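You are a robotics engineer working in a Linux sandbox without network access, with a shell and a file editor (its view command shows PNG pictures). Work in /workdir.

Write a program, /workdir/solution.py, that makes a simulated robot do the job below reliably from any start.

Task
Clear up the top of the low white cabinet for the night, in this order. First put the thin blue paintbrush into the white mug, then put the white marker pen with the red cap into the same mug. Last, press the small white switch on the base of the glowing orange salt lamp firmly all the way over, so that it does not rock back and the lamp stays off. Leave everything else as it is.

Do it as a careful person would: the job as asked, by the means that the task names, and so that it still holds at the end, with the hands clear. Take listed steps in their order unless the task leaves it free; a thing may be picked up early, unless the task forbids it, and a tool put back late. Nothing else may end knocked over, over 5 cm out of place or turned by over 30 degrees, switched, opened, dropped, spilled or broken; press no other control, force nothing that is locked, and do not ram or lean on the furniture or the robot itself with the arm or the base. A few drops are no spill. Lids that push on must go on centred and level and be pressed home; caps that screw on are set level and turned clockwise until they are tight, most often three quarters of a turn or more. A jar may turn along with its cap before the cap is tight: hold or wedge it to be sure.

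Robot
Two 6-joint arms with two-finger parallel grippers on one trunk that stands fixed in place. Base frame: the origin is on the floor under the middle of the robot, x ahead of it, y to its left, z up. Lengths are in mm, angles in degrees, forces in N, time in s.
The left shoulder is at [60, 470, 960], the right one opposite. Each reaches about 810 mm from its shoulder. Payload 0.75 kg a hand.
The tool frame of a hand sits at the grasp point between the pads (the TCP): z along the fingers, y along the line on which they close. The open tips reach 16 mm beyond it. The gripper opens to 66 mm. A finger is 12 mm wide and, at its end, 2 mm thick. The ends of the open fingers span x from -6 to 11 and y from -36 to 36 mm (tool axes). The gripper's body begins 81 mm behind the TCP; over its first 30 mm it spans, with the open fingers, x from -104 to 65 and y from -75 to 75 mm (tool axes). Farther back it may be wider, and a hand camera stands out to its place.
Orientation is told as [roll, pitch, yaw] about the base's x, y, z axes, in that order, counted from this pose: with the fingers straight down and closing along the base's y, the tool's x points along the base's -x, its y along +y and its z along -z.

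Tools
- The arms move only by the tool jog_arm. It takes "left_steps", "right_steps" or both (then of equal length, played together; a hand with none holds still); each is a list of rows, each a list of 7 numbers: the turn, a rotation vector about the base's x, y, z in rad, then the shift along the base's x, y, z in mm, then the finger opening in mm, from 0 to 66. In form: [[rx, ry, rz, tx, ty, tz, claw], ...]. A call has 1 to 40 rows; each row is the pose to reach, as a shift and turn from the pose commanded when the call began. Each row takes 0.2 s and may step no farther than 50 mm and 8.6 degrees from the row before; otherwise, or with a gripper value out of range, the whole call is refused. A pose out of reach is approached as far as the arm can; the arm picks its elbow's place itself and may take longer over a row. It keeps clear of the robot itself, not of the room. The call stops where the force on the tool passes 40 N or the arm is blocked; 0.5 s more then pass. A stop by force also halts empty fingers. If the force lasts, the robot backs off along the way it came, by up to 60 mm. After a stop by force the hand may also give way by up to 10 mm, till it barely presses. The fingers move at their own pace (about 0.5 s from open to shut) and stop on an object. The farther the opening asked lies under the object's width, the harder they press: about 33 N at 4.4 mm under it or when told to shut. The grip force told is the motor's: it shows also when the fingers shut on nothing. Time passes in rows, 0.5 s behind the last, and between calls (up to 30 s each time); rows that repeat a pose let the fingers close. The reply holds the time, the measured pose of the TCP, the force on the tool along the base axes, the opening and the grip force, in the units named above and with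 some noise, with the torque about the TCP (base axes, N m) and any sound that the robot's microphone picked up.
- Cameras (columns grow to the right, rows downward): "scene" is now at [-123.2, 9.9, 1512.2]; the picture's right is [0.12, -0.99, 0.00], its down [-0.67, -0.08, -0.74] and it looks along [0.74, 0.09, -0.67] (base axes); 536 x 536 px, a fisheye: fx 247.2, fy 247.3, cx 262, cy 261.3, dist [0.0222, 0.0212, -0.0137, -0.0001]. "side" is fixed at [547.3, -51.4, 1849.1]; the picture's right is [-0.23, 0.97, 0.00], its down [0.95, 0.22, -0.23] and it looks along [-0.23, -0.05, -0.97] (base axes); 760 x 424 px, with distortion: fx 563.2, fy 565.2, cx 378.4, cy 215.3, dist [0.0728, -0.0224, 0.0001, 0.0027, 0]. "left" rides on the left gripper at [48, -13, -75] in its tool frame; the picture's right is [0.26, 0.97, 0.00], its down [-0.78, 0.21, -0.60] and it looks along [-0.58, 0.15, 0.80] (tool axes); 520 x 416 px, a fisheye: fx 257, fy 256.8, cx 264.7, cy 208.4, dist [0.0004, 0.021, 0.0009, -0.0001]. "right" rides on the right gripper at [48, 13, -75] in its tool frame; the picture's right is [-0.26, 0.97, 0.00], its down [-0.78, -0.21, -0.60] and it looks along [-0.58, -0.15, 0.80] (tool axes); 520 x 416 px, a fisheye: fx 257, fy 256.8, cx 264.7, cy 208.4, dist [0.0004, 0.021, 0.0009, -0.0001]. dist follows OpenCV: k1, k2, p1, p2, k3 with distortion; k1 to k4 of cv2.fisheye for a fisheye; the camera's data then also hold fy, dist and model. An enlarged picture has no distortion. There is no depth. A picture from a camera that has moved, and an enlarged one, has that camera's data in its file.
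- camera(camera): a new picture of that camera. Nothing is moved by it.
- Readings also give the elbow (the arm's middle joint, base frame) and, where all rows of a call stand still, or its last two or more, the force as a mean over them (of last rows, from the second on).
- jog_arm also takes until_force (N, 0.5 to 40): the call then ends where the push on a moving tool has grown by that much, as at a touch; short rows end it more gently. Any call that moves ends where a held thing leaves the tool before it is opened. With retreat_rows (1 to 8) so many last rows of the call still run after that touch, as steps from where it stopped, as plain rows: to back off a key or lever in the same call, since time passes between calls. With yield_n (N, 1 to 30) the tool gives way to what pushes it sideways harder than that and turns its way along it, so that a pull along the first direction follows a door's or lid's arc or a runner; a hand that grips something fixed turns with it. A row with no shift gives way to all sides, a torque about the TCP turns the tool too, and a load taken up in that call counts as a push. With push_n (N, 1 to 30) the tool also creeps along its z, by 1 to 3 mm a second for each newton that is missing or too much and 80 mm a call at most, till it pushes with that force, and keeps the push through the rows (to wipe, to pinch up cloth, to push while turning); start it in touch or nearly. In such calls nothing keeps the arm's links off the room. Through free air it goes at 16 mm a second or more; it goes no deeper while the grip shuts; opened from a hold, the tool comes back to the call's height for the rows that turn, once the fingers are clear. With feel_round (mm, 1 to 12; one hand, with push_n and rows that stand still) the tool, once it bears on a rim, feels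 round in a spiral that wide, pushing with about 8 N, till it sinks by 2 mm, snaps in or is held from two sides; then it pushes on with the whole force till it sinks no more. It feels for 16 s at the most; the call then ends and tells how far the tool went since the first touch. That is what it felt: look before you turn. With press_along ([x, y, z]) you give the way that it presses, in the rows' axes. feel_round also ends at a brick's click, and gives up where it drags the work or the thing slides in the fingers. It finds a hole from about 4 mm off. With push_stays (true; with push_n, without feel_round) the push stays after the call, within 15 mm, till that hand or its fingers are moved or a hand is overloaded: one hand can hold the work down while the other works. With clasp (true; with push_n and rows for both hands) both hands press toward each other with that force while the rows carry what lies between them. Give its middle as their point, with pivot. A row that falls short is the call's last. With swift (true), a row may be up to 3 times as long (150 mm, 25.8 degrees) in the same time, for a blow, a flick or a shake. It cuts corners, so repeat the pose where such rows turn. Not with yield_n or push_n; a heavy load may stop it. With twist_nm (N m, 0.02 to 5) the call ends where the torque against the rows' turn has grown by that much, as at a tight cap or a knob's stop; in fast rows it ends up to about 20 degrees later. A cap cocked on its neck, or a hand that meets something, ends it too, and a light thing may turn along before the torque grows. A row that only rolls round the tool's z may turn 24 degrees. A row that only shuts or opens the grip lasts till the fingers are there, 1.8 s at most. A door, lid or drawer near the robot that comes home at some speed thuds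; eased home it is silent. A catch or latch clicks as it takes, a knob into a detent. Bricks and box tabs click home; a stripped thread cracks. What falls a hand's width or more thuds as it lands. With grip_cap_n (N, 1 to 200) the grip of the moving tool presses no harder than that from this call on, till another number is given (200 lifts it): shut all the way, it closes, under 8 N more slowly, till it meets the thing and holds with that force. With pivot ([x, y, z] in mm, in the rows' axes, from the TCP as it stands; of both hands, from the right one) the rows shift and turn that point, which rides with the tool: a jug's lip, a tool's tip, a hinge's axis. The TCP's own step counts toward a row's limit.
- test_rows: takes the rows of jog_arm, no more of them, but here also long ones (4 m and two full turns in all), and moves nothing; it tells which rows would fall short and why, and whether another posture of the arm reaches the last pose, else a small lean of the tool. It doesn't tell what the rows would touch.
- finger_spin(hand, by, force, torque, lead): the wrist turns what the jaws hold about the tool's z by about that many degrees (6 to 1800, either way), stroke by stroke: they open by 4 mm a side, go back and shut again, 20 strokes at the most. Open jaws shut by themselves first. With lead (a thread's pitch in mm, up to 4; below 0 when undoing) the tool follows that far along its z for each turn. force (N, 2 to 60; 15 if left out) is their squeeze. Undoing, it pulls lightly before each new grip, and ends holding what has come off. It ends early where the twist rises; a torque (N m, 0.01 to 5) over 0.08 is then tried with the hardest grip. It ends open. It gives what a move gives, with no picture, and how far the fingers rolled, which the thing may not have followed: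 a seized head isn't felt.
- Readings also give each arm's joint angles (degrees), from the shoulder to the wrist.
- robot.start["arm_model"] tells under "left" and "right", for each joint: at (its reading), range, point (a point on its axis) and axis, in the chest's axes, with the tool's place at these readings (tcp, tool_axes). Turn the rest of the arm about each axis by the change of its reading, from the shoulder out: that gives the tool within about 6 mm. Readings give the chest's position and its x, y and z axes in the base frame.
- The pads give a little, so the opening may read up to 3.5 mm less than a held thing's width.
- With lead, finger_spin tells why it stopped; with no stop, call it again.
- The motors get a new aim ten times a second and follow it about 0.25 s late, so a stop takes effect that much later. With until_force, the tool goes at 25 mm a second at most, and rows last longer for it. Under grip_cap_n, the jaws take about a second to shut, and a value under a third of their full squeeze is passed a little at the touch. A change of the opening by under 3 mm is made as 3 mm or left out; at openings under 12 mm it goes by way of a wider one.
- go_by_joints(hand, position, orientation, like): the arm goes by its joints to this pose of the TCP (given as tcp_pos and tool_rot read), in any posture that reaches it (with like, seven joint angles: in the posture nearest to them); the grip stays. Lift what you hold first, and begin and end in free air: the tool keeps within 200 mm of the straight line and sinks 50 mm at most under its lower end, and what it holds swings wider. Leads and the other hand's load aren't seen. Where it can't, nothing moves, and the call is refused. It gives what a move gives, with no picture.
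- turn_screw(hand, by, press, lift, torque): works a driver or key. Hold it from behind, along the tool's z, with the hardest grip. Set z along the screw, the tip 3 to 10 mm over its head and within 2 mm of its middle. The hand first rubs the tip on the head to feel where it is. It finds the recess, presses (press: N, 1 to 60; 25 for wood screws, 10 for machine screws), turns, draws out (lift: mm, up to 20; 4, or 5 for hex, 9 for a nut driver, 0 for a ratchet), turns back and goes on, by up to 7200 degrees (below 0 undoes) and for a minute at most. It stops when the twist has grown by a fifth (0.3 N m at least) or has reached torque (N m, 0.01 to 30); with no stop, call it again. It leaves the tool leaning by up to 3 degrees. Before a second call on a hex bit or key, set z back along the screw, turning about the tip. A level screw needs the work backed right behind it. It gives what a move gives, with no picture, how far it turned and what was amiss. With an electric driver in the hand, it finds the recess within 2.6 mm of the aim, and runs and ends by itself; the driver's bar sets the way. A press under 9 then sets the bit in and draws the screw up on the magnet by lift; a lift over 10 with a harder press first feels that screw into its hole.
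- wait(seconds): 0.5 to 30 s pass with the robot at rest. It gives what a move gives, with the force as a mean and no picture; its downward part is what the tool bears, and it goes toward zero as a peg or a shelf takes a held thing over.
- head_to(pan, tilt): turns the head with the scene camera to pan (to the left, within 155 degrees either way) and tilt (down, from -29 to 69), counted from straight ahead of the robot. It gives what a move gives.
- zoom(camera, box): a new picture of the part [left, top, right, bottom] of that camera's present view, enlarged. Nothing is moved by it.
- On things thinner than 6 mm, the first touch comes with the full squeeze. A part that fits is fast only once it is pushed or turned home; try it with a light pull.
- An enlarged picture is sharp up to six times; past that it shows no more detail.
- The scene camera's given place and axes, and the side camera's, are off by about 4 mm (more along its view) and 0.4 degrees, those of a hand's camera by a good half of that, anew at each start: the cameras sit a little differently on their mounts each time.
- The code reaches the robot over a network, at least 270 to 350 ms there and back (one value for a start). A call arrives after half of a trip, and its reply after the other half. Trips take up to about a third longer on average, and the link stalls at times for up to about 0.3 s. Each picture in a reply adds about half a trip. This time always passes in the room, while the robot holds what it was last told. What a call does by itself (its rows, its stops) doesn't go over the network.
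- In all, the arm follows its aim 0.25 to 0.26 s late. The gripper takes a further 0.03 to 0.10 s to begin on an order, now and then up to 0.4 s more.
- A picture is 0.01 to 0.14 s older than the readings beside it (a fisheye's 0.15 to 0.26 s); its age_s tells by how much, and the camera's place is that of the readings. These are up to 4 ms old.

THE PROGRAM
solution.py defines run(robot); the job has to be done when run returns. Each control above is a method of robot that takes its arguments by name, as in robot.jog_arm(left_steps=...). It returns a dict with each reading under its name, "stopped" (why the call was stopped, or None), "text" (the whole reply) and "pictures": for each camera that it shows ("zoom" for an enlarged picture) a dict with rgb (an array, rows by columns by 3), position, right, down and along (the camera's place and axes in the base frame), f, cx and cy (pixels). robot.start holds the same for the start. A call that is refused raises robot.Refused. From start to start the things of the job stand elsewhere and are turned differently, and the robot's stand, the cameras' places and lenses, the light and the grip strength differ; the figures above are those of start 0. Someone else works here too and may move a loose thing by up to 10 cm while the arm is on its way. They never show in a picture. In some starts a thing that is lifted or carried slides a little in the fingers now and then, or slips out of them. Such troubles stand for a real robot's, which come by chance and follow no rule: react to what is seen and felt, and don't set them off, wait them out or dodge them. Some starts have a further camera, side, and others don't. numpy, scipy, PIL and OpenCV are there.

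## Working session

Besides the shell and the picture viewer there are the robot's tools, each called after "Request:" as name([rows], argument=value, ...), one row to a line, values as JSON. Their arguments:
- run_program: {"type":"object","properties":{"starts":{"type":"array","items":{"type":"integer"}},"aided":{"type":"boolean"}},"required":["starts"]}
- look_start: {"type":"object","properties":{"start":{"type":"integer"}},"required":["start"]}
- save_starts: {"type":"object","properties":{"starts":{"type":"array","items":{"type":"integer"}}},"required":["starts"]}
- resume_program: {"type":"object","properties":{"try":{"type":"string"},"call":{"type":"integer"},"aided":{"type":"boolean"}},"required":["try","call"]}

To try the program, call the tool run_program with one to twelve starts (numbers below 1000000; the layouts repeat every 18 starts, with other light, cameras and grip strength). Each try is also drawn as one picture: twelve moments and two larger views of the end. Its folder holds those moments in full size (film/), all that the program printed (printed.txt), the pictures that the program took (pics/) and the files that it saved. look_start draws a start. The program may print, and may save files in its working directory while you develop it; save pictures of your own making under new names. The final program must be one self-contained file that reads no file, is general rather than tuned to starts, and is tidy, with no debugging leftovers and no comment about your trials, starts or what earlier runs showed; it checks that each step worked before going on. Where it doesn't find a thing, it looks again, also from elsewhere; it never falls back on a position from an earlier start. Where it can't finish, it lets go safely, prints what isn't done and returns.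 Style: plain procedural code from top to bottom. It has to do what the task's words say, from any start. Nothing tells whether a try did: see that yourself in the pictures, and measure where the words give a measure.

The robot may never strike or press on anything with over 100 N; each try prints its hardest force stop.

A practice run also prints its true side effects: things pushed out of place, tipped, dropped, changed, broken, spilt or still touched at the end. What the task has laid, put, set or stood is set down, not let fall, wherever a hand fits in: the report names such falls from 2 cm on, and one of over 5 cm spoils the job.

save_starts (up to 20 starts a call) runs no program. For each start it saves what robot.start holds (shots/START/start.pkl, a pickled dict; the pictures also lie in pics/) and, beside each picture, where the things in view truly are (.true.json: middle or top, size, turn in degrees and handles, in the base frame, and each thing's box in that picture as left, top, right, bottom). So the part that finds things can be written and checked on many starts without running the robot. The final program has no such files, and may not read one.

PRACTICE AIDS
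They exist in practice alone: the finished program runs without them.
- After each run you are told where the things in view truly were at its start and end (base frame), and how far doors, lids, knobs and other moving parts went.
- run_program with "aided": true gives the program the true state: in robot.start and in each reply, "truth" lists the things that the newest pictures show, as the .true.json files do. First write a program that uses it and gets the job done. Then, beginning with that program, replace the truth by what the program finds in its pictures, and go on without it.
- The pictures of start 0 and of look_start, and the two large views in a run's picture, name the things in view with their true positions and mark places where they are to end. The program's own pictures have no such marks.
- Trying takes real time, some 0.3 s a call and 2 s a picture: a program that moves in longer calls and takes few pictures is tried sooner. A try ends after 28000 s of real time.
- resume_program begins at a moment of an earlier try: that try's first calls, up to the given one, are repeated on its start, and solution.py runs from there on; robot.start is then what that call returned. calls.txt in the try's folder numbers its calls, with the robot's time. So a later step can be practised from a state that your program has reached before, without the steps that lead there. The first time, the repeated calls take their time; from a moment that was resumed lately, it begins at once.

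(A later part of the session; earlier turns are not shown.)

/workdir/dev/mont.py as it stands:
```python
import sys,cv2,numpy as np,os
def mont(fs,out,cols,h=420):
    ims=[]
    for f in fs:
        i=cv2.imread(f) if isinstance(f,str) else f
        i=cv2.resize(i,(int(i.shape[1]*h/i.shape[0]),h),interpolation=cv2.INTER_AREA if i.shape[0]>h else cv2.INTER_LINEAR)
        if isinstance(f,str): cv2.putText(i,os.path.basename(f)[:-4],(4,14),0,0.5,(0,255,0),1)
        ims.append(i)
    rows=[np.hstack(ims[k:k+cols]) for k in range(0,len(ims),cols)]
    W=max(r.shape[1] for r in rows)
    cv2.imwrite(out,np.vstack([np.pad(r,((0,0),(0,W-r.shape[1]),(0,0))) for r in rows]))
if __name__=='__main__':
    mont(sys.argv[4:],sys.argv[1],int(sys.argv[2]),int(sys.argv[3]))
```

View /workdir/v/a.png

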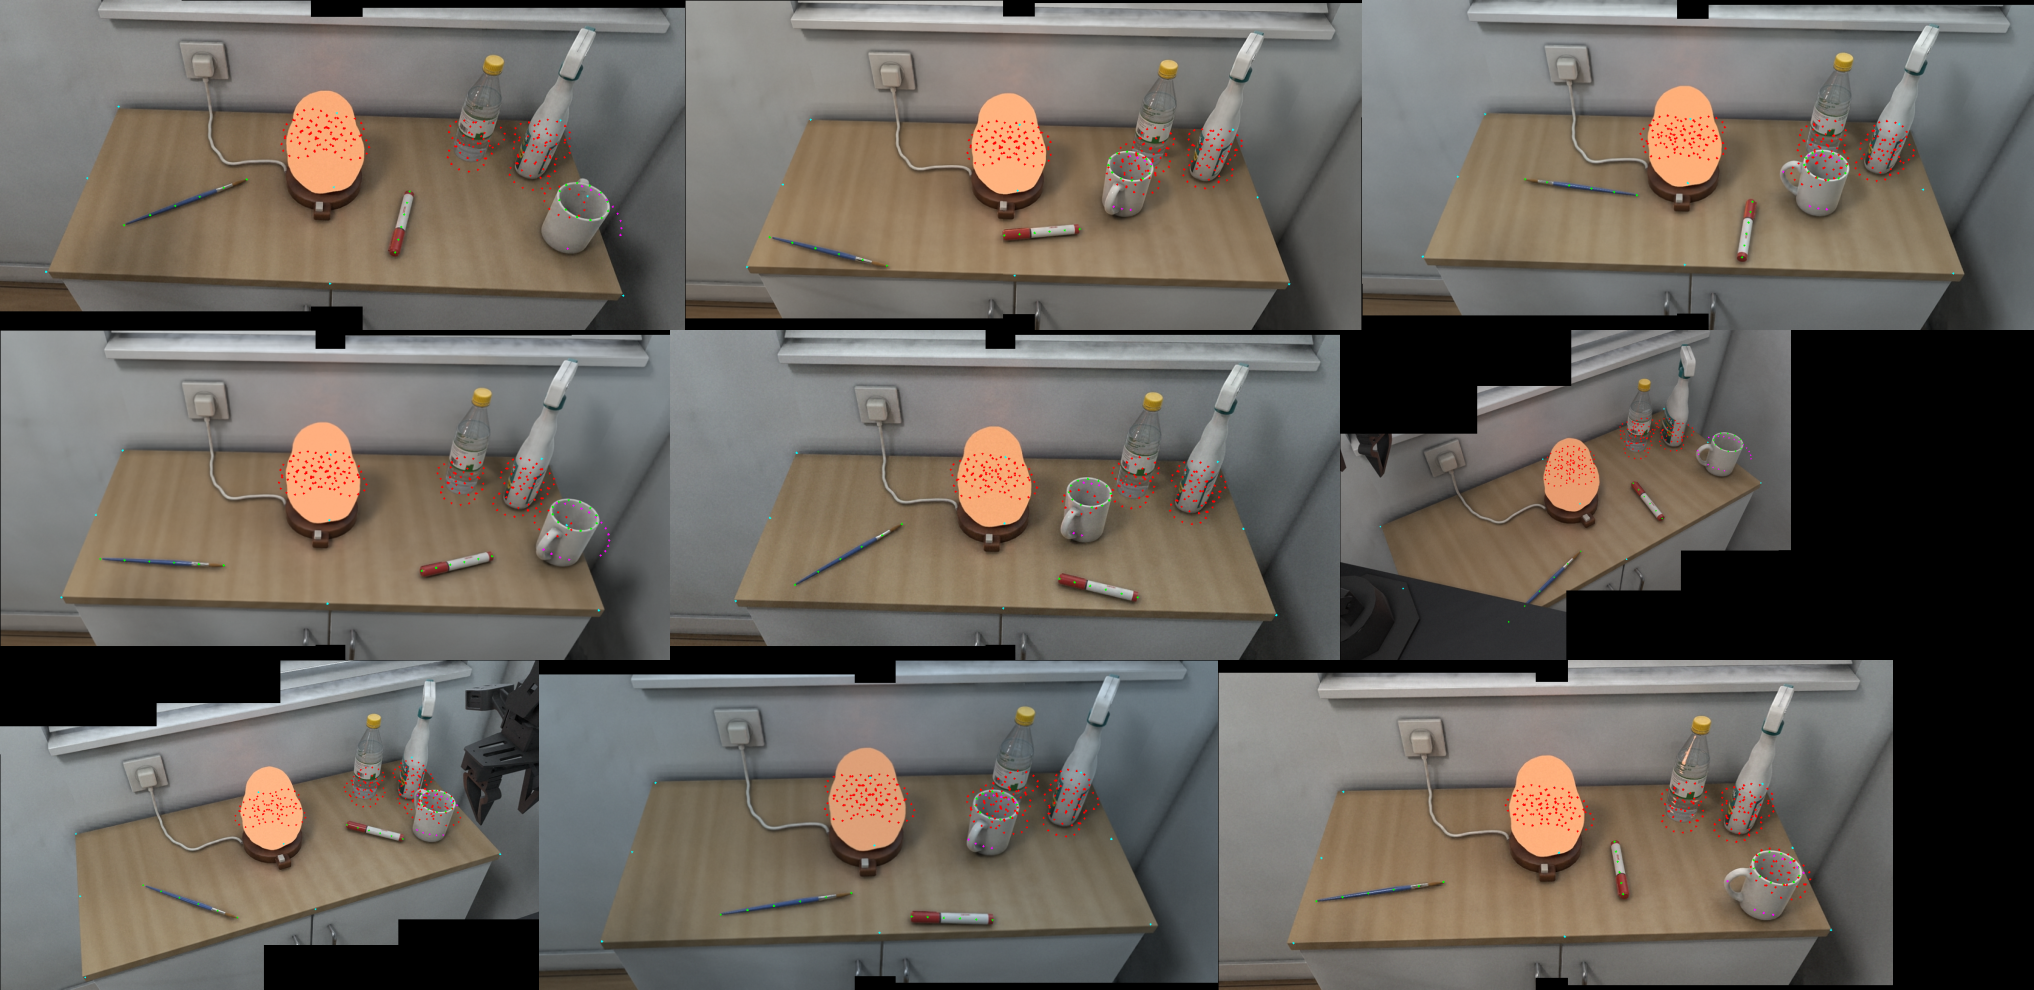

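```bash
cd /workdir; ls; ls dev src data runs; cat src/a_head.py src/b_geom.py
```

```text
data
dev
pics
runs
shots
solution.py
src
start0
v
data:
survey0.pkl
survey1.pkl
survey10.pkl
survey11.pkl
survey12.pkl
survey13.pkl
survey14.pkl
survey15.pkl
survey16.pkl
survey17.pkl
survey2.pkl
survey3.pkl
survey4.pkl
survey5.pkl
survey6.pkl
survey7.pkl
survey8.pkl
survey9.pkl

dev:
base.py
e1.py
e2.py
e3.py
e4.py
kin.py
lib.py
mont.py
ov.py
t1.py
v1.py
v2.py

runs:
002_start3
003_start0
004_start0
005_start0
006_start0
006_start1
006_start2
006_start3
006_start4
006_start5
006_start6
006_start7
006_start8
007_start10
007_start11
007_start12
007_start13
007_start14
007_start15
007_start16
007_start17
007_start9
008_start10
008_start6

src:
a_head.py
b_geom.py
c_vision.py
"""Put the paintbrush and then the marker into the mug, and switch the salt lamp off.

The head camera surveys the cabinet top, and the hand cameras guide the fingers.  A pen that no
single arm can take to the mug is first laid down where the other arm reaches it.
Lengths are in mm, angles in degrees, and places in the base frame unless said otherwise.
"""
import cv2
import numpy as np
from scipy.spatial.transform import Rotation

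# The things.  A rod runs from its tail (handle end, end plug) to its head (bristles, cap).
TOP_Z, TOP_HALF = 740.0, np.array([200.0, 455.0])
MUG_OUTER, MUG_INNER, MUG_FLOOR, MUG_RIM = 39.0, 35.0, 747.0, 835.0
LAMP_BASE, KNOB_OUT, KNOB_TRAVEL, TAB_Z = 70.0, 80.0, 10.0, 760.0
RODS = {
    "brush": {"length": 225.0, "radius": 4.7, "colour": "blue",
              "parts": [(4, 164, "blue"), (168, 195, "pale")],
              "shape": ([0, 60, 120, 165, 225], [1.5, 3.6, 4.7, 3.6, 3.0]),
              "grips": [-20, 0, 28, 42], "lower_ends": [-1], "leans": [10, 20]},
    "marker": {"length": 135.0, "radius": 9.0, "colour": "red",
               "parts": [(1, 8, "red"), (12, 82, "pale"), (90, 134, "red")],
               "shape": ([0, 84, 90, 135], [8.0, 8.0, 9.0, 8.5]),
               "grips": [-44, 0, 44], "lower_ends": [-1, 1], "leans": [10]},
}

# The robot.
SIDE = {"left": -1, "right": 1}
UPPER_ARM, FOREARM, HAND, ELBOW_BEND = 306.0, 300.0, 199.7, 11.3
JOINT_LOW = np.array([-175.0, -104, 14, -175, 5, -175])
JOINT_HIGH = np.array([175.0, 70, 178, 175, 118, 175])
JOINT_LAG = np.array([0.2, 1.0, 0.4, 0.15, 0.25, 0.1])
PLATE_FRONT, PLATE_Z, PLATE_HALF_WIDTH = 222.0, (790.0, 836.0), 600.0
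FINGERS_DOWN = np.diag([-1.0, 1, -1])
UP = np.array([0.0, 0, 1])

RNG = np.random.default_rng(0)


class Trouble(Exception):
    """A step did not work as planned."""


# ---------------------------------------------------------------- geometry

def unit(v):
    return v / np.linalg.norm(v, axis=-1, keepdims=True)


def xyz(x, y, z):
    return np.stack(np.broadcast_arrays(x, y, z), -1).astype(float)


def heading(angle):
    return xyz(np.cos(np.radians(angle)), np.sin(np.radians(angle)), 0)


def grid(*axes):
    """All combinations of the values, one flat array for each axis."""
    return [a.ravel() for a in np.meshgrid(*axes, indexing="ij")]


def ramp(value, zero, one):
    return np.clip((value - zero) / (one - zero), 0, 1)


def turn_z(angle):
    return np.stack([heading(angle), heading(angle + 90), np.broadcast_to(UP, np.shape(angle) + (3,))], -1)


def turn_y(angle):
    return turn_z(angle)[..., [1, 2, 0], :][..., [1, 2, 0]]


def turned(rotation, vector):
    return (rotation @ vector[..., None])[..., 0]


def frame(first, second):
    """Axes whose first lies along `first` and whose second lies as near to `second` as it can."""
    first, third = np.broadcast_arrays(unit(first), unit(np.cross(first, second)))
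    return np.stack([first, np.cross(third, first), third], -1)


def placed(poses, points):
    """The points of a thing that stands at each of the poses (x, y, yaw)."""
    return points @ np.swapaxes(turn_z(poses[..., 2]), -1, -2) + (poses * [1, 1, 0])[..., None, :]


def segment_distance(points, start, end):
    along = end - start
    share = np.clip(((points - start) * along).sum(-1) / (along * along).sum(-1), 0, 1)
    return np.linalg.norm(points - start - share[..., None] * along, axis=-1)


def maximise(score, guesses, jitter, rounds=20):
    """Differential evolution from a cloud of guesses: the best one and its score."""
    scores = np.concatenate([score(guesses[k:k + 1000]) for k in range(0, len(guesses), 1000)])
    for k in range(rounds):
        keep = np.argsort(-scores)[:25]
        guesses, scores = guesses[keep], scores[keep]
        parent, plus, minus = guesses[RNG.integers(len(keep), size=(3, 100))]
        young = parent + 0.6 * (plus - minus) + 0.9 ** k * np.multiply(jitter, RNG.normal(size=parent.shape))
        guesses, scores = np.vstack([guesses, young]), np.concatenate([scores, score(young)])
    return guesses[np.argmax(scores)], scores.max()


def cloud(middle, spread, count=1000):
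    return middle + np.multiply(spread, RNG.normal(size=(count, len(middle))))
```

```bash
cd /workdir; cat src/c_vision.py; cat dev/lib.py dev/t1.py
```

```text
# ---------------------------------------------------------------- pictures

def camera_axes(pic):
    return np.column_stack([pic["right"], pic["down"], pic["along"]])


def fisheye_radius(pic, angle):
    return angle * (1 + sum(k * angle ** (2 * n + 2) for n, k in enumerate(pic["dist"])))


def project(pic, points):
    x, y, z = np.moveaxis((points - pic["position"]) @ camera_axes(pic), -1, 0)
    if pic.get("model") == "fisheye":
        radius = np.hypot(x, y) + 1e-9
        scale = fisheye_radius(pic, np.minimum(np.arctan2(radius, z), 1.3)) / radius
    else:
        scale = 1 / np.maximum(z, 1e-3)
    return np.stack([pic["cx"] + pic["f"] * scale * x, pic["cy"] + pic.get("fy", pic["f"]) * scale * y], -1)


def pixel_rays(pic, columns, rows):
    x, y = (columns - pic["cx"]) / pic["f"], (rows - pic["cy"]) / pic.get("fy", pic["f"])
    z = 1.0
    if pic.get("model") == "fisheye":
        radius, angles = np.hypot(x, y) + 1e-9, np.linspace(0, 1.3, 100)
        z = radius / np.tan(np.interp(radius, fisheye_radius(pic, angles), angles))
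    return xyz(x, y, z) @ camera_axes(pic).T


def at_height(pic, rays, z):
    return pic["position"] + rays * ((z - pic["position"][2]) / np.minimum(rays[..., 2:], -1e-3))


def seen(pic, mask, points):
    """The mask's value where each point lies in the picture, and 0 outside it."""
    pixels = project(pic, points).astype(np.float32)
    flat = pixels.reshape(-1, pixels.shape[-2], 2)
    return cv2.remap(mask, flat, None, cv2.INTER_LINEAR).reshape(points.shape[:-1])


def with_masks(pic):
    """Add soft colour masks, with colour cast and brightness taken from the wooden top."""
    red, green, blue = cv2.split(cv2.GaussianBlur(pic["rgb"].astype(np.float32), (0, 0), 0.8) + 6)
    rg, gb, light = np.log(red / green), np.log(green / blue), np.log((red + green + blue) / 3)
    wood = (abs(rg - 0.15) < 0.1) & (abs(gb - 0.22) < 0.12) & (light > 4.2)
    if wood.mean() > 0.03:
        rg -= np.clip(np.median(rg[wood]) - 0.15, -0.06, 0.06)
        gb -= np.clip(np.median(gb[wood]) - 0.22, -0.06, 0.06)
        light -= np.median(light[wood])
    else:
        light -= np.float32(np.percentile(light, 75))
    lit = ramp(light, -0.95, -0.6)
    masks = {"light": light,
             "blue": ramp(gb, -0.06, -0.2) * ramp(rg, 0.15, 0.05) * ramp(light, -1.7, -1.3),
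             "red": ramp(rg - gb, 0.3, 0.5) * ramp(light, -1.5, -1.1),
             "pale": ramp(abs(rg) + abs(gb), 0.27, 0.15) * lit,
             "wood": ramp(rg + gb, 0.2, 0.3) * ramp(gb, 0.08, 0.14) * ramp(rg, 0.0, 0.06) * ramp(rg, 0.33, 0.27) * lit,
             "glow": ramp(rg + gb, 0.45, 0.55) * ramp(rg, 0.22, 0.3) * ramp(light, 0.1, 0.25)}
    masks["brown"] = ramp(rg, 0.2, 0.3) * ramp(light, -0.15, -0.35) * (1 - masks["red"])
    masks["dark"] = (1 - lit) * (1 - np.maximum(masks["blue"], masks["red"]))
    for name in ("blue", "red", "pale"):
        masks[name + " match"] = 2 * masks[name] + masks["dark"] - 1
    return {**pic, **masks}


def stitched(pics):
    """One picture made of enlarged ones that were taken from the same place."""
    first = pics[0]
    corners = np.vstack([project(first, first["position"] + pixel_rays(p, *grid([0, p["rgb"].shape[1]], [0, p["rgb"].shape[0]])))
                         for p in pics])
    low, size = corners.min(0), np.ptp(corners, axis=0).astype(int)
    whole = {**first, "cx": first["cx"] - low[0], "cy": first["cy"] - low[1], "rgb": np.zeros((size[1], size[0], 3), np.uint8)}
    points = whole["position"] + pixel_rays(whole, *np.meshgrid(np.arange(size[0]), np.arange(size[1])))
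    for pic in pics:
        inside = seen(pic, np.ones(pic["rgb"].shape[:2], np.float32), points) > 0.999
        whole["rgb"][inside] = cv2.remap(pic["rgb"], project(pic, points).astype(np.float32), None, cv2.INTER_LINEAR)[inside]
    return whole


# ---------------------------------------------------------------- finding things

def find_glow(pic):
    """Roughly where the lit lamp stands, or None."""
    count, _, stats, middles = cv2.connectedComponentsWithStats((pic["glow"] > 0.5).astype(np.uint8))
    if count < 2 or stats[1:, 4].max() < (pic["f"] / 16) ** 2:
        return None
    return at_height(pic, pixel_rays(pic, *middles[1 + np.argmax(stats[1:, 4])]), TOP_Z + 105)


def find_top(pic, guesses):
    """The cabinet top's pose (x, y, yaw), with its x axis toward the wall."""
    def outline(margin):
        x, y = TOP_HALF + margin
        steps = np.linspace(-1, 1, 25)
        return np.vstack([xyz(x, y * steps, TOP_Z), xyz(-x, y * steps, TOP_Z - 20),
                          xyz(x * steps, y, TOP_Z), xyz(x * steps, -y, TOP_Z)])
    inner = np.vstack([outline(-margin) for margin in (4, 12, 40, 100)])
    outer = np.vstack([outline(margin) for margin in (4, 12, 30)])

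    def score(poses):
        return seen(pic, pic["wood"], placed(poses, inner)).mean(-1) - 0.7 * seen(pic, pic["wood"], placed(poses, outer)).mean(-1)
    top, fit = maximise(score, guesses, [8, 8, 1.5])
    if heading(top[2])[:2] @ top[:2] < 0:
        top[2] += 180
    return top if fit > 0.35 else None


def edge_room(top, points):
    """How far inside the cabinet top's outline each point lies."""
    return (TOP_HALF - abs((points - top * [1, 1, 0]) @ turn_z(top[2]))[..., :2]).min(-1)


def top_cells(top, step):
    x, y = grid(*[np.arange(25 - half, half - 24, step) for half in TOP_HALF])
    return placed(top, xyz(x, y, TOP_Z))


def switch_score(pic, poses, side, rise=0.0):
    """Fit of the lamp's base, the tab on it and the knob.  A pose is the tab's place and outward yaw."""
    def mean(mask, points):
        return seen(pic, mask, placed(poses, points) + np.multiply.outer(rise, UP)[..., None, :]).mean(-1)
    slide, centre = side * KNOB_TRAVEL / 2, np.array([-KNOB_OUT, 0, 0])
    x, y = grid([-6.5, -3, 0, 3, 6.5], [-4.5, -2, 2, 4.5])
    knob = np.vstack([xyz(x, slide + y, TAB_Z + 8), xyz(8, slide + y[:4], TAB_Z + 1.5)])
    beside = np.vstack([xyz(x, slide + 8 * np.sign(y), TAB_Z + 8), xyz(-10.5, slide + y, TAB_Z + 8), xyz(10.5, slide + y, TAB_Z)])
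    tab = xyz(13, *grid([-12, -6, 0, 6, 12], [TOP_Z + 4, TOP_Z + 11, TOP_Z + 17]))
    around = np.vstack([xyz(17, np.linspace(-15, 15, 7), TOP_Z), xyz(*grid([6, 12], [-19, 19]), TOP_Z)])
    arc = heading(np.array([-65, -55, -45, -35, -25, 25, 35, 45, 55, 65]))
    return (0.5 * (mean(pic["pale"], knob) - mean(pic["pale"], beside))
            + 0.25 * (mean(pic["brown"], tab) - mean(pic["brown"], around))
            + 0.25 * (mean(pic["brown"], centre + arc * LAMP_BASE + (TOP_Z + 5) * UP)
                      - mean(pic["brown"], centre + arc * (LAMP_BASE + 5) + TOP_Z * UP)))


def find_switch(pic, lamp):
    """The tab's pose and the side of it on which the knob sits, or None."""
    guesses = cloud(lamp * [1, 1, 0], [15, 15, 0], 6000)
    guesses[:, 2] = np.degrees(np.arctan2(-lamp[1], -lamp[0])) + RNG.uniform(-70, 70, len(guesses))
    guesses += KNOB_OUT * heading(guesses[:, 2])
    fits = {side: maximise(lambda poses: switch_score(pic, poses, side), guesses, [2, 2, 3], 30) for side in (-1, 1)}
    side = max(fits, key=lambda s: fits[s][1])
    return (fits[side][0], side) if fits[side][1] > 0.5 else None


def find_mug(pic, places):
    """The middle of the mug's rim, or None: a bright ring over a pale body."""
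    ring = heading(np.arange(0, 360, 10))
    body = np.vstack([ring[::3] * 30 + z * UP for z in (TOP_Z + 8, TOP_Z + 50, MUG_RIM)])

    def score(spots):
        spots = xyz(*spots.T, 0)[:, None]
        inner, rim, outer = (seen(pic, pic["light"], spots + ring * r + MUG_RIM * UP) for r in (32, 37, 42))
        ridge = np.clip(np.minimum(rim - inner, rim - outer) + 0.03, -0.1, 0.12).mean(-1) / 0.12
        return 0.7 * ridge + 0.3 * seen(pic, pic["pale"] + pic["dark"] / 2, spots + body).mean(-1)
    places = places * [1, 1, 0]
    pale = np.concatenate([seen(pic, pic["pale"], part[:, None] + body).mean(-1) for part in np.array_split(places, 10)])
    if not (pale > 0.4).any():
        return None
    spot, fit = maximise(score, places[pale > 0.4, :2], [1.5, 1.5], 8)
    REPORT("mug fit", round(fit, 2))
    return xyz(*spot, MUG_RIM) if fit > 0.55 else None


def find_handle(pic, mug):
    """Directions from the mug in which the handle may stand, as far as the picture can tell."""
    ways = heading(np.arange(0, 360, 12))
    out, z = np.array([[50, 58, 66, 71, 68, 60, 50], [823, 822, 814, 797, 778, 767, 762]])
    pale = seen(pic, 1 - pic["wood"], mug * [1, 1, 0] + ways[:, None] * out[:, None] + z[:, None] * UP).mean(-1)
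    return ways[pale > 0.8]


def find_tall_things(pic, top, known):
    """Spots where something tall hides the wood, other than at the known places."""
    cells = top_cells(top, 10)
    column = np.vstack([heading(np.arange(0, 360, 60)) * 18 + z * UP for z in range(10, 190, 30)])
    hidden = 1 - pic["wood"] - pic["dark"]
    cells = cells[seen(pic, hidden, cells[:, None] + column).mean(-1) > 0.8]
    cells = cells[seen(pic, hidden, cells[:, None] + column[:6]).mean(-1) > 0.8]
    for place, radius in known:
        cells = cells[np.linalg.norm((cells - place)[:, :2], axis=1) > radius]
    spots = []
    while len(cells):
        spots.append(cells[np.argmin(np.linalg.norm(cells - pic["position"], axis=1))])
        cells = cells[np.linalg.norm(cells - spots[-1], axis=1) > 35]
    return spots


def rod_score(pic, kind, rods, hidden=None):
    """Fit of each rod (middle and axis, six numbers) to the picture: 1 at best, 0 where it is out of sight."""
    rod, middle, axis = RODS[kind], rods[:, None, :3], unit(rods[:, None, 3:])
    across = unit(np.cross(axis, middle - pic["position"]))
    colour, total, weight = pic[rod["colour"]], 0.0, 0.0

    def values(mask, stations, widths):
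        station, width = grid(stations, widths)
        offset = width * np.interp(station, *rod["shape"]) + np.sign(width) * (abs(width) > 1)
        points = middle + (station - rod["length"] / 2)[:, None] * axis + offset[:, None] * across
        return seen(pic, mask, points) * (1 if hidden is None else 1 - hidden(points))
    for start, end, name in rod["parts"]:
        stations = np.linspace(start, end, int(end - start) // 8 + 2)
        match = values(pic[name + " match"], stations, [-0.6, 0, 0.6]).mean(-1)
        if name == "pale":
            total, weight = total + 6 * (match - values(colour, stations, [0]).mean(-1)), weight + 6
        else:
            share = len(stations) + 3
            total, weight = total + share * (match - values(colour, stations, [-1.3, 1.3]).mean(-1)), weight + share
            total = total - 3 * values(colour, [start - 5, end + 5], [0]).mean(-1)
    return total / weight


def find_lying(pic, kind, top, slack=0.0):
    """The rod as it lies on the top, and the fit.  Slack allows for a camera whose pose is only roughly known."""
    rod = RODS[kind]
    level = TOP_Z + rod["radius"]
    rows, columns = np.nonzero(pic[rod["colour"]] > 0.6)
    points = at_height(pic, pixel_rays(pic, columns, rows), level)
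    points = points[edge_room(top, points) > -40]
    if len(points) < 20:
        return None, 0.0
    first, second = points[RNG.integers(len(points), size=(2, 4000))]
    axes = unit(second - first + cloud(np.zeros(3), [0.1, 0.1, 0], len(first)))
    guesses = np.hstack([first + axes * RNG.uniform(-0.5, 0.5, (len(first), 1)) * rod["length"], axes])

    def score(rods):
        return rod_score(pic, kind, rods) - 0.02 * (((rods[:, 2] - level) / 4) ** 2 + (unit(rods[:, 3:])[:, 2] / 0.06) ** 2)
    best, fit = maximise(score, guesses, [2, 2, 2 * slack, 0.02, 0.02, 0.02 * slack], 30)
    return np.append(best[:3], unit(best[3:])), fit


def find_standing(pic, kind, mug):
    """The rod as it leans in the mug, and the fit."""
    rod = RODS[kind]
    room = MUG_INNER - rod["radius"]

    def behind_wall(points):
        crossing = at_height(pic, points - pic["position"], MUG_RIM)
        return (points[..., 2] < MUG_RIM) & (np.linalg.norm(crossing - mug, axis=-1) > MUG_INNER)

    def rods_from(spots, end):
        spots = spots.reshape(-1, 2, 2)
        spots = spots * np.minimum(1, (room + 4) / np.linalg.norm(spots, axis=-1, keepdims=True))
        foot = xyz(*(mug[:2] + spots[:, 0]).T, MUG_FLOOR)
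        rising = unit(xyz(*(mug[:2] + spots[:, 1]).T, MUG_RIM) - foot)
        return np.hstack([foot + rising * rod["length"] / 2, -end * rising])
    fits = []
    for end in (-1, 1):
        spots, fit = maximise(lambda s: rod_score(pic, kind, rods_from(s, end), behind_wall), cloud(np.zeros(4), room, 2000), 2)
        fits.append((rods_from(spots, end)[0], fit))
    return max(fits, key=lambda pair: pair[1])


def find_near(pic, kind, expected, station, doubt):
    """The rod near its expected pose, and the fit.

    Doubt tells how far its point at `station` may be off (along x, y, z and the rod) and how far its axis may be.
    """
    pivot = expected[:3] + station * expected[3:]

    def rods_from(errors):
        errors = errors * [*doubt[:4], *[np.radians(doubt[4])] * 3]
        axes = unit(expected[3:] + errors[:, 4:])
        return np.hstack([pivot + errors[:, :3] + (errors[:, 3:4] - station) * axes, axes])
    errors, _ = maximise(lambda e: rod_score(pic, kind, rods_from(e)) - 0.01 * (e ** 2).sum(-1), cloud(np.zeros(7), 1.3, 4000), 0.2, 40)
    rods = rods_from(errors[None])
    return rods[0], rod_score(pic, kind, rods)[0]


import sys,pickle,time,json,glob,os; sys.path.insert(0,'/workdir/dev')
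from mont import mont
LOG=[]
def REPORT(*a): LOG.append(a)
for f in sorted(glob.glob('/workdir/src/[a-x]_*.py')): exec(compile(open(f).read(),f,'exec'))
np.set_printoptions(precision=1,suppress=True,linewidth=200)
def truth(T):
    o={}
    for k,n in (('brush','art brush'),('marker','marker pen')):
        o[k]=np.append(T[n]['centre'],heading(T[n]['yaw']))
    m=T['mug']; o['mug']=(np.array(m['centre'])-19*heading(m['yaw']))*[1,1,0]+835*UP; o['myaw']=m['yaw']
    sw=T['lamp switch']; ax=unit(np.array(sw['axis'])); yaw=np.degrees(np.arctan2(ax[1],ax[0]))-90
    t=np.array(sw['centre'])-5*ax; o['tab']=np.array([t[0],t[1],yaw+180])
    c=t+66*heading(yaw)-20*ax; o['top']=np.array([c[0],c[1],yaw])
    return o
def draw(pic,pts,col=(0,255,0),im=None):
    if im is None: im=np.ascontiguousarray(pic['rgb'][...,::-1])
    for u,v in project(pic,np.asarray(pts,float).reshape(-1,3)):
        if abs(u)<5000 and abs(v)<5000: cv2.circle(im,(int(round(u*4)),int(round(v*4))),6,col,-1,shift=2)
    return im
def rodpts(kind,r): return r[:3]+np.linspace(-.5,.5,6)[:,None]*RODS[kind]['length']*r[3:]
exec(open('/workdir/dev/lib.py').read())
ims=[]
for s in range(18):
    T,pics=pickle.load(open(f'data/survey{s}.pkl','rb')); tr=truth(T); t0=time.time(); LOG.clear()
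    raw=with_masks(pics[0]); lamp=find_glow(raw)
    g=cloud(lamp*[1,1,0],[80,150,0],4000); g[:,2]=RNG.uniform(-90,90,len(g)); top0=find_top(raw,g)
    pic=with_masks(stitched(pics[1:4])); top=find_top(pic,cloud(top0,[8,8,1],200))
    tab,side=find_switch(pic,find_glow(pic))
    mug=find_mug(pic,top_cells(top,3)); hs=find_handle(pic,mug)
    lc=tab*[1,1,0]-80*heading(tab[2])
    tall=find_tall_things(pic,top,[(mug,75),(lc,100)])
    b,fb=find_lying(pic,'brush',top); m,fm=find_lying(pic,'marker',top)
    sh=(tab-tr['tab'])*[1,1,0]
    def ang(a,b): return round(np.degrees(np.arccos(np.clip(a@b,-1,1))),1)
    print(s,'sh',sh[:2],'top',top0-top,top-tr['top']-sh,'tabyaw',round((tab[2]-tr['tab'][2]+180)%360-180,1),side,round(switch_score(pic,tab[None],side)[0],2),'mug',(mug-tr['mug']-sh)[:2],LOG[0][1],'b',(b-tr['brush'])[:2]-sh[:2],ang(b[3:],tr['brush'][3:]),round(fb,2),'m',(m-tr['marker'])[:2]-sh[:2],ang(m[3:],tr['marker'][3:]),round(fm,2),'st',[round(find_standing(pic,k,mug)[1],2) for k in RODS],len(tall),round(time.time()-t0))
    im=draw(pic,rodpts('brush',b)); draw(pic,rodpts('marker',m),im=im); draw(pic,mug+37*heading(np.arange(0,360,30)),im=im); draw(pic,mug+70*hs-38*UP,(255,0,255),im)
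    draw(pic,placed(top,xyz(*grid([-200,0,200],[-455,0,455]),740)),(255,255,0),im)
    for t in tall: draw(pic,t+35*heading(np.arange(0,360,30)),(0,0,255),im)
    ims.append(im)
mont([ims[i] for i in (0,1,2,5,8,9,13,15,16)],'v/a.png',3,330)
```

```bash
cd /workdir; cat dev/base.py dev/kin.py dev/e4.py
```

```text
import numpy as np, cv2, pickle
from scipy.spatial.transform import Rotation as Rot
np.set_printoptions(precision=1, suppress=True, linewidth=200)
R0 = np.diag([-1., 1, -1])
def pose(r, h):
    return np.array(r[h+'_tcp_pos'], float), Rot.from_euler('xyz', r[h+'_tool_rot'], degrees=True).as_matrix() @ R0
def proj(p, X):
    d = np.asarray(X, float) - p['position']
    x, y, z = d @ p['right'], d @ p['down'], d @ p['along']
    if p.get('model') == 'fisheye':
        r = np.hypot(x, y); th = np.arctan2(r, z); k = p['dist']
        td = th * (1 + k[0]*th**2 + k[1]*th**4 + k[2]*th**6 + k[3]*th**8)
        return p['cx'] + p['f']*td*x/r, p['cy'] + p['fy']*td*y/r
    return p['cx'] + p['f']*x/z, p['cy'] + p['f']*y/z
def E(r=0, p=0, y=0):
    return Rot.from_euler('xyz', [r, p, y], degrees=True).as_matrix() @ R0
CMD = {}
def init(robot):
    for h in ('left', 'right'): CMD[h] = pose(robot.start, h)
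def go(robot, h, p, R, claw=66, step=30, hold=0, quiet=False, **kw):
    p0, Ra = CMD[h]
    p = np.array(p, float)
    rv = Rot.from_matrix(R @ Ra.T).as_rotvec()
    n = int(max(1, np.ceil(np.linalg.norm(p-p0)/step), np.ceil(np.degrees(np.linalg.norm(rv))/7)))
    rows = [[*(rv*i/n), *((p-p0)*i/n), claw] for i in range(1, n+1)]
    rows += [rows[-1]]*hold
    r = robot.jog_arm(**{h+'_steps': [[float(v) for v in w] for w in rows]}, **kw)
    CMD[h] = (p, R)
    if not quiet: show(r, h, 'go')
    return r
def show(r, h, tag=''):
    p, R = pose(r, h)
    print(tag, h, 't', r['clock'], 'p', p, 'err', p-CMD[h][0], 'rot', np.degrees(Rot.from_matrix(R @ CMD[h][1].T).as_rotvec()), 'F', r[h+'_contact_force'], 'w', r[h+'_gripper_width'], r[h+'_grip_force'], 'q', r[h+'_joint angles'], r['stopped'] or '')
def zoom_at(robot, cam, pic, X, h):
    u, v = proj(pic, X)
    H, W = pic['rgb'].shape[:2]
    return robot.zoom(camera=cam, box=[int(u-h*W/H), int(v-h), int(u+h*W/H), int(v+h)])['pictures']['zoom']
UPPER, FORE, HAND, BEND = 306.0, 300.0, 199.7, 11.3
SIGN = {'left': -1, 'right': 1}
LOW = np.array([-175, -104, 2, -175, -105, -175.]); HIGH = np.array([175, 70, 178, 175, 126, 175.])
def rz(a):
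    a = np.radians(a); c, s, o = np.cos(a), np.sin(a), np.zeros_like(a)
    return np.stack([c, -s, o, s, c, o, o, o, o+1], -1).reshape(np.shape(a)+(3, 3))
def ry(a):
    a = np.radians(a); c, s, o = np.cos(a), np.sin(a), np.zeros_like(a)
    return np.stack([c, o, s, o, o+1, o, -s, o, c], -1).reshape(np.shape(a)+(3, 3))
def shoulder(h): return np.array([60, -470*SIGN[h], 960.])
def fk(h, q):
    q = np.asarray(q, float); s = SIGN[h]
    A = rz(s*q[..., 0]); elbow = shoulder(h) + UPPER*(A @ ry(q[..., 1]+BEND))[..., 2]
    F = A @ ry(q[..., 1]+q[..., 2]); wrist = elbow + FORE*F[..., 2]
    R = F @ rz(s*q[..., 3]) @ ry(q[..., 4]) @ rz(s*q[..., 5])
    return wrist + HAND*R[..., 2], R, elbow, wrist
def ik(h, p, R, flip=False):
    s = SIGN[h]; w = p - HAND*R[..., 2] - shoulder(h)
    r = np.hypot(w[..., 0], w[..., 1]); d = np.hypot(r, w[..., 2])
    lean = np.degrees(np.arctan2(r, w[..., 2]) - np.arccos(np.clip((UPPER**2+d*d-FORE**2)/(2*UPPER*d), -1, 1)))
    bend = np.degrees(np.arccos(np.clip((d*d-UPPER**2-FORE**2)/(2*UPPER*FORE), -1, 1)))
    az = np.degrees(np.arctan2(w[..., 1], w[..., 0]))
    M = np.swapaxes(rz(az) @ ry(lean+bend), -1, -2) @ R
    g = -1 if flip else 1
    a = np.degrees(np.arctan2(g*M[..., 1, 2], g*M[..., 0, 2])); b = g*np.degrees(np.arccos(np.clip(M[..., 2, 2], -1, 1))); c = np.degrees(np.arctan2(g*M[..., 2, 1], -g*M[..., 2, 0]))
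    return np.stack([s*az, lean-BEND, bend+BEND, s*a, b, s*c], -1)
def joints(r, h): return np.delete(r[h+'_joint angles'], 2)

QS={}
def extra(r): return [l for l in r['text'].split('\n') if not l.startswith(('left_','right_','chest','head','clock','left joints','right joints'))]
def goq(robot, h, q1, claw=66):
    q0 = QS.get(h, joints(robot.start, h))
    n = int(np.ceil(np.abs(q1-q0).sum()/7)) + 1
    P, R, _, _ = fk(h, np.linspace(q0, q1, n+1)[1:])
    for k in range(0, n, 40):
        p0, Ra = CMD[h]
        rows = [[*Rot.from_matrix(R[i] @ Ra.T).as_rotvec(), *(P[i]-p0), claw] for i in range(k, min(n, k+40))]
        rows = [[float(v) for v in w] for w in rows]

        r = robot.jog_arm(**{h+'_steps': rows})
        CMD[h] = (P[min(n, k+40)-1], R[min(n, k+40)-1])
        print(extra(r))
        if np.linalg.norm(pose(r,h)[0]-CMD[h][0])>25:
            show(r,h,'LOST'); CMD[h]=pose(r,h); QS[h]=joints(r,h); return r
    QS[h] = q1
    print('want', q1); show(r, h, 'goq')
    return r
OUT=[]
def print(*a): OUT.append(' '.join(str(x) for x in a))
def settle(robot,h,p,R,claw,n=3,tag=''):
    r=robot.wait(seconds=0.5)
    for i in range(n):
        pm,Rm=pose(r,h); pc,Rc=CMD[h]
        r=go(robot,h,pc+p-pm,R@Rm.T@Rc,claw=claw,quiet=True)
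    print(tag,'settled',pose(r,h)[0]-p)
    QS[h]=ik(h,*CMD[h])
    return r
def run(robot):
    try: main(robot)
    finally: open('out.txt','w').write('\n'.join(OUT))
def main(robot):
    init(robot)
    T = {t['name']: t for t in robot.start['truth']}
    sw = np.array(T['lamp switch']['centre'])
    robot.head_to(pan=0, tilt=48)
    sc = robot.camera(camera='scene')['pictures']['scene']
    for h in ('right','left'):
        for p,R in (([400,-250*SIGN[h],900],E(0,-10,20*SIGN[h])),([520,-150*SIGN[h],950],E(0,-45,30*SIGN[h]))) if h=='left' else (([380,-200,950],E(0,-10,20)),):
            q=ik(h,np.array(p,float),R); goq(robot,h,q)
            for d in ([1,1,1,1,1,1],[-1,-1,-1,-1,-1,-1],[1,-1,1,-1,1,-1],[-1,1,-1,1,-1,1]):
                q=q+4*np.array(d); r=goq(robot,h,q); print('LAG',h,d,q-joints(r,h))
        if h=='right': goq(robot, h, ik(h, np.array([220, -450*SIGN[h], 1090.]), E()))
    h='left'; R=E(0,-40,0)
    tip=sw+[-3,0,-3]; p=tip-R@[6,0,16]
    goq(robot,h,ik(h,p+[-20,0,60],R),claw=24)
    go(robot,h,p+[0,0,22],R,claw=24,step=10)
    settle(robot,h,p+[0,0,20],R,24)
    pic=robot.camera(camera=h)['pictures'][h]
    zoom_at(robot,h,pic,sw+[0,0,8],70); zoom_at(robot,'scene',sc,sw,30)
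    r=go(robot,h,CMD[h][0]+[0,0,-40],CMD[h][1],claw=24,step=3,until_force=3)
    zoom_at(robot,h,pic,sw+[0,0,15],70)
    CMD[h]=pose(r,h); p0,R0_=CMD[h]
    print('touch',p0-p)
    for d in range(3,31,3):
        r=go(robot,h,p0+[0,-d,0],R0_,claw=24)
        c=robot.camera(camera='side') if d%6==0 else None
        if c: print([(t['name'],t['centre'],t.get('now')) for t in c['truth'] if 'lamp' in t['name']][:2], extra(r))
    zoom_at(robot,h,pic,sw+[0,0,15],70)
    go(robot,h,p0+[-20,-5,80],R0_,claw=24)
    zoom_at(robot,'scene',sc,sw+[60,0,60],45)
    QS[h]=ik(h,*CMD[h])
    b=T['art brush']; a=-np.array([np.cos(np.radians(b['yaw'])),np.sin(np.radians(b['yaw'])),0])
    g=np.array(b['centre'])-35*a
    ph=np.radians(60); z=np.cos(ph)*a+np.sin(ph)*np.array([0,0,-1]); x=-(np.sin(ph)*a+np.cos(ph)*np.array([0,0,1]))
    R=np.column_stack([x,np.cross(z,x),z]); p=g-12*z
    goq(robot,h,ik(h,p+[0,0,120],R),claw=40)
    go(robot,h,p+[0,0,40],R,claw=40,step=10)
    settle(robot,h,p+[0,0,35],R,40)
    robot.camera(camera=h)
    r=go(robot,h,CMD[h][0]+[0,0,-60],CMD[h][1],claw=40,step=3,until_force=4)
    CMD[h]=pose(r,h); print('touch',CMD[h][0]-p)
    robot.camera(camera=h)
    r=go(robot,h,*CMD[h],claw=0)
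    r=go(robot,h,CMD[h][0]+[0,0,120],CMD[h][1],claw=0)
    robot.camera(camera=h)
    c=robot.camera(camera='side'); print([t for t in c['truth'] if 'brush' in t['name']])
    zoom_at(robot,'side',c['pictures']['side'],CMD[h][0],80)
```

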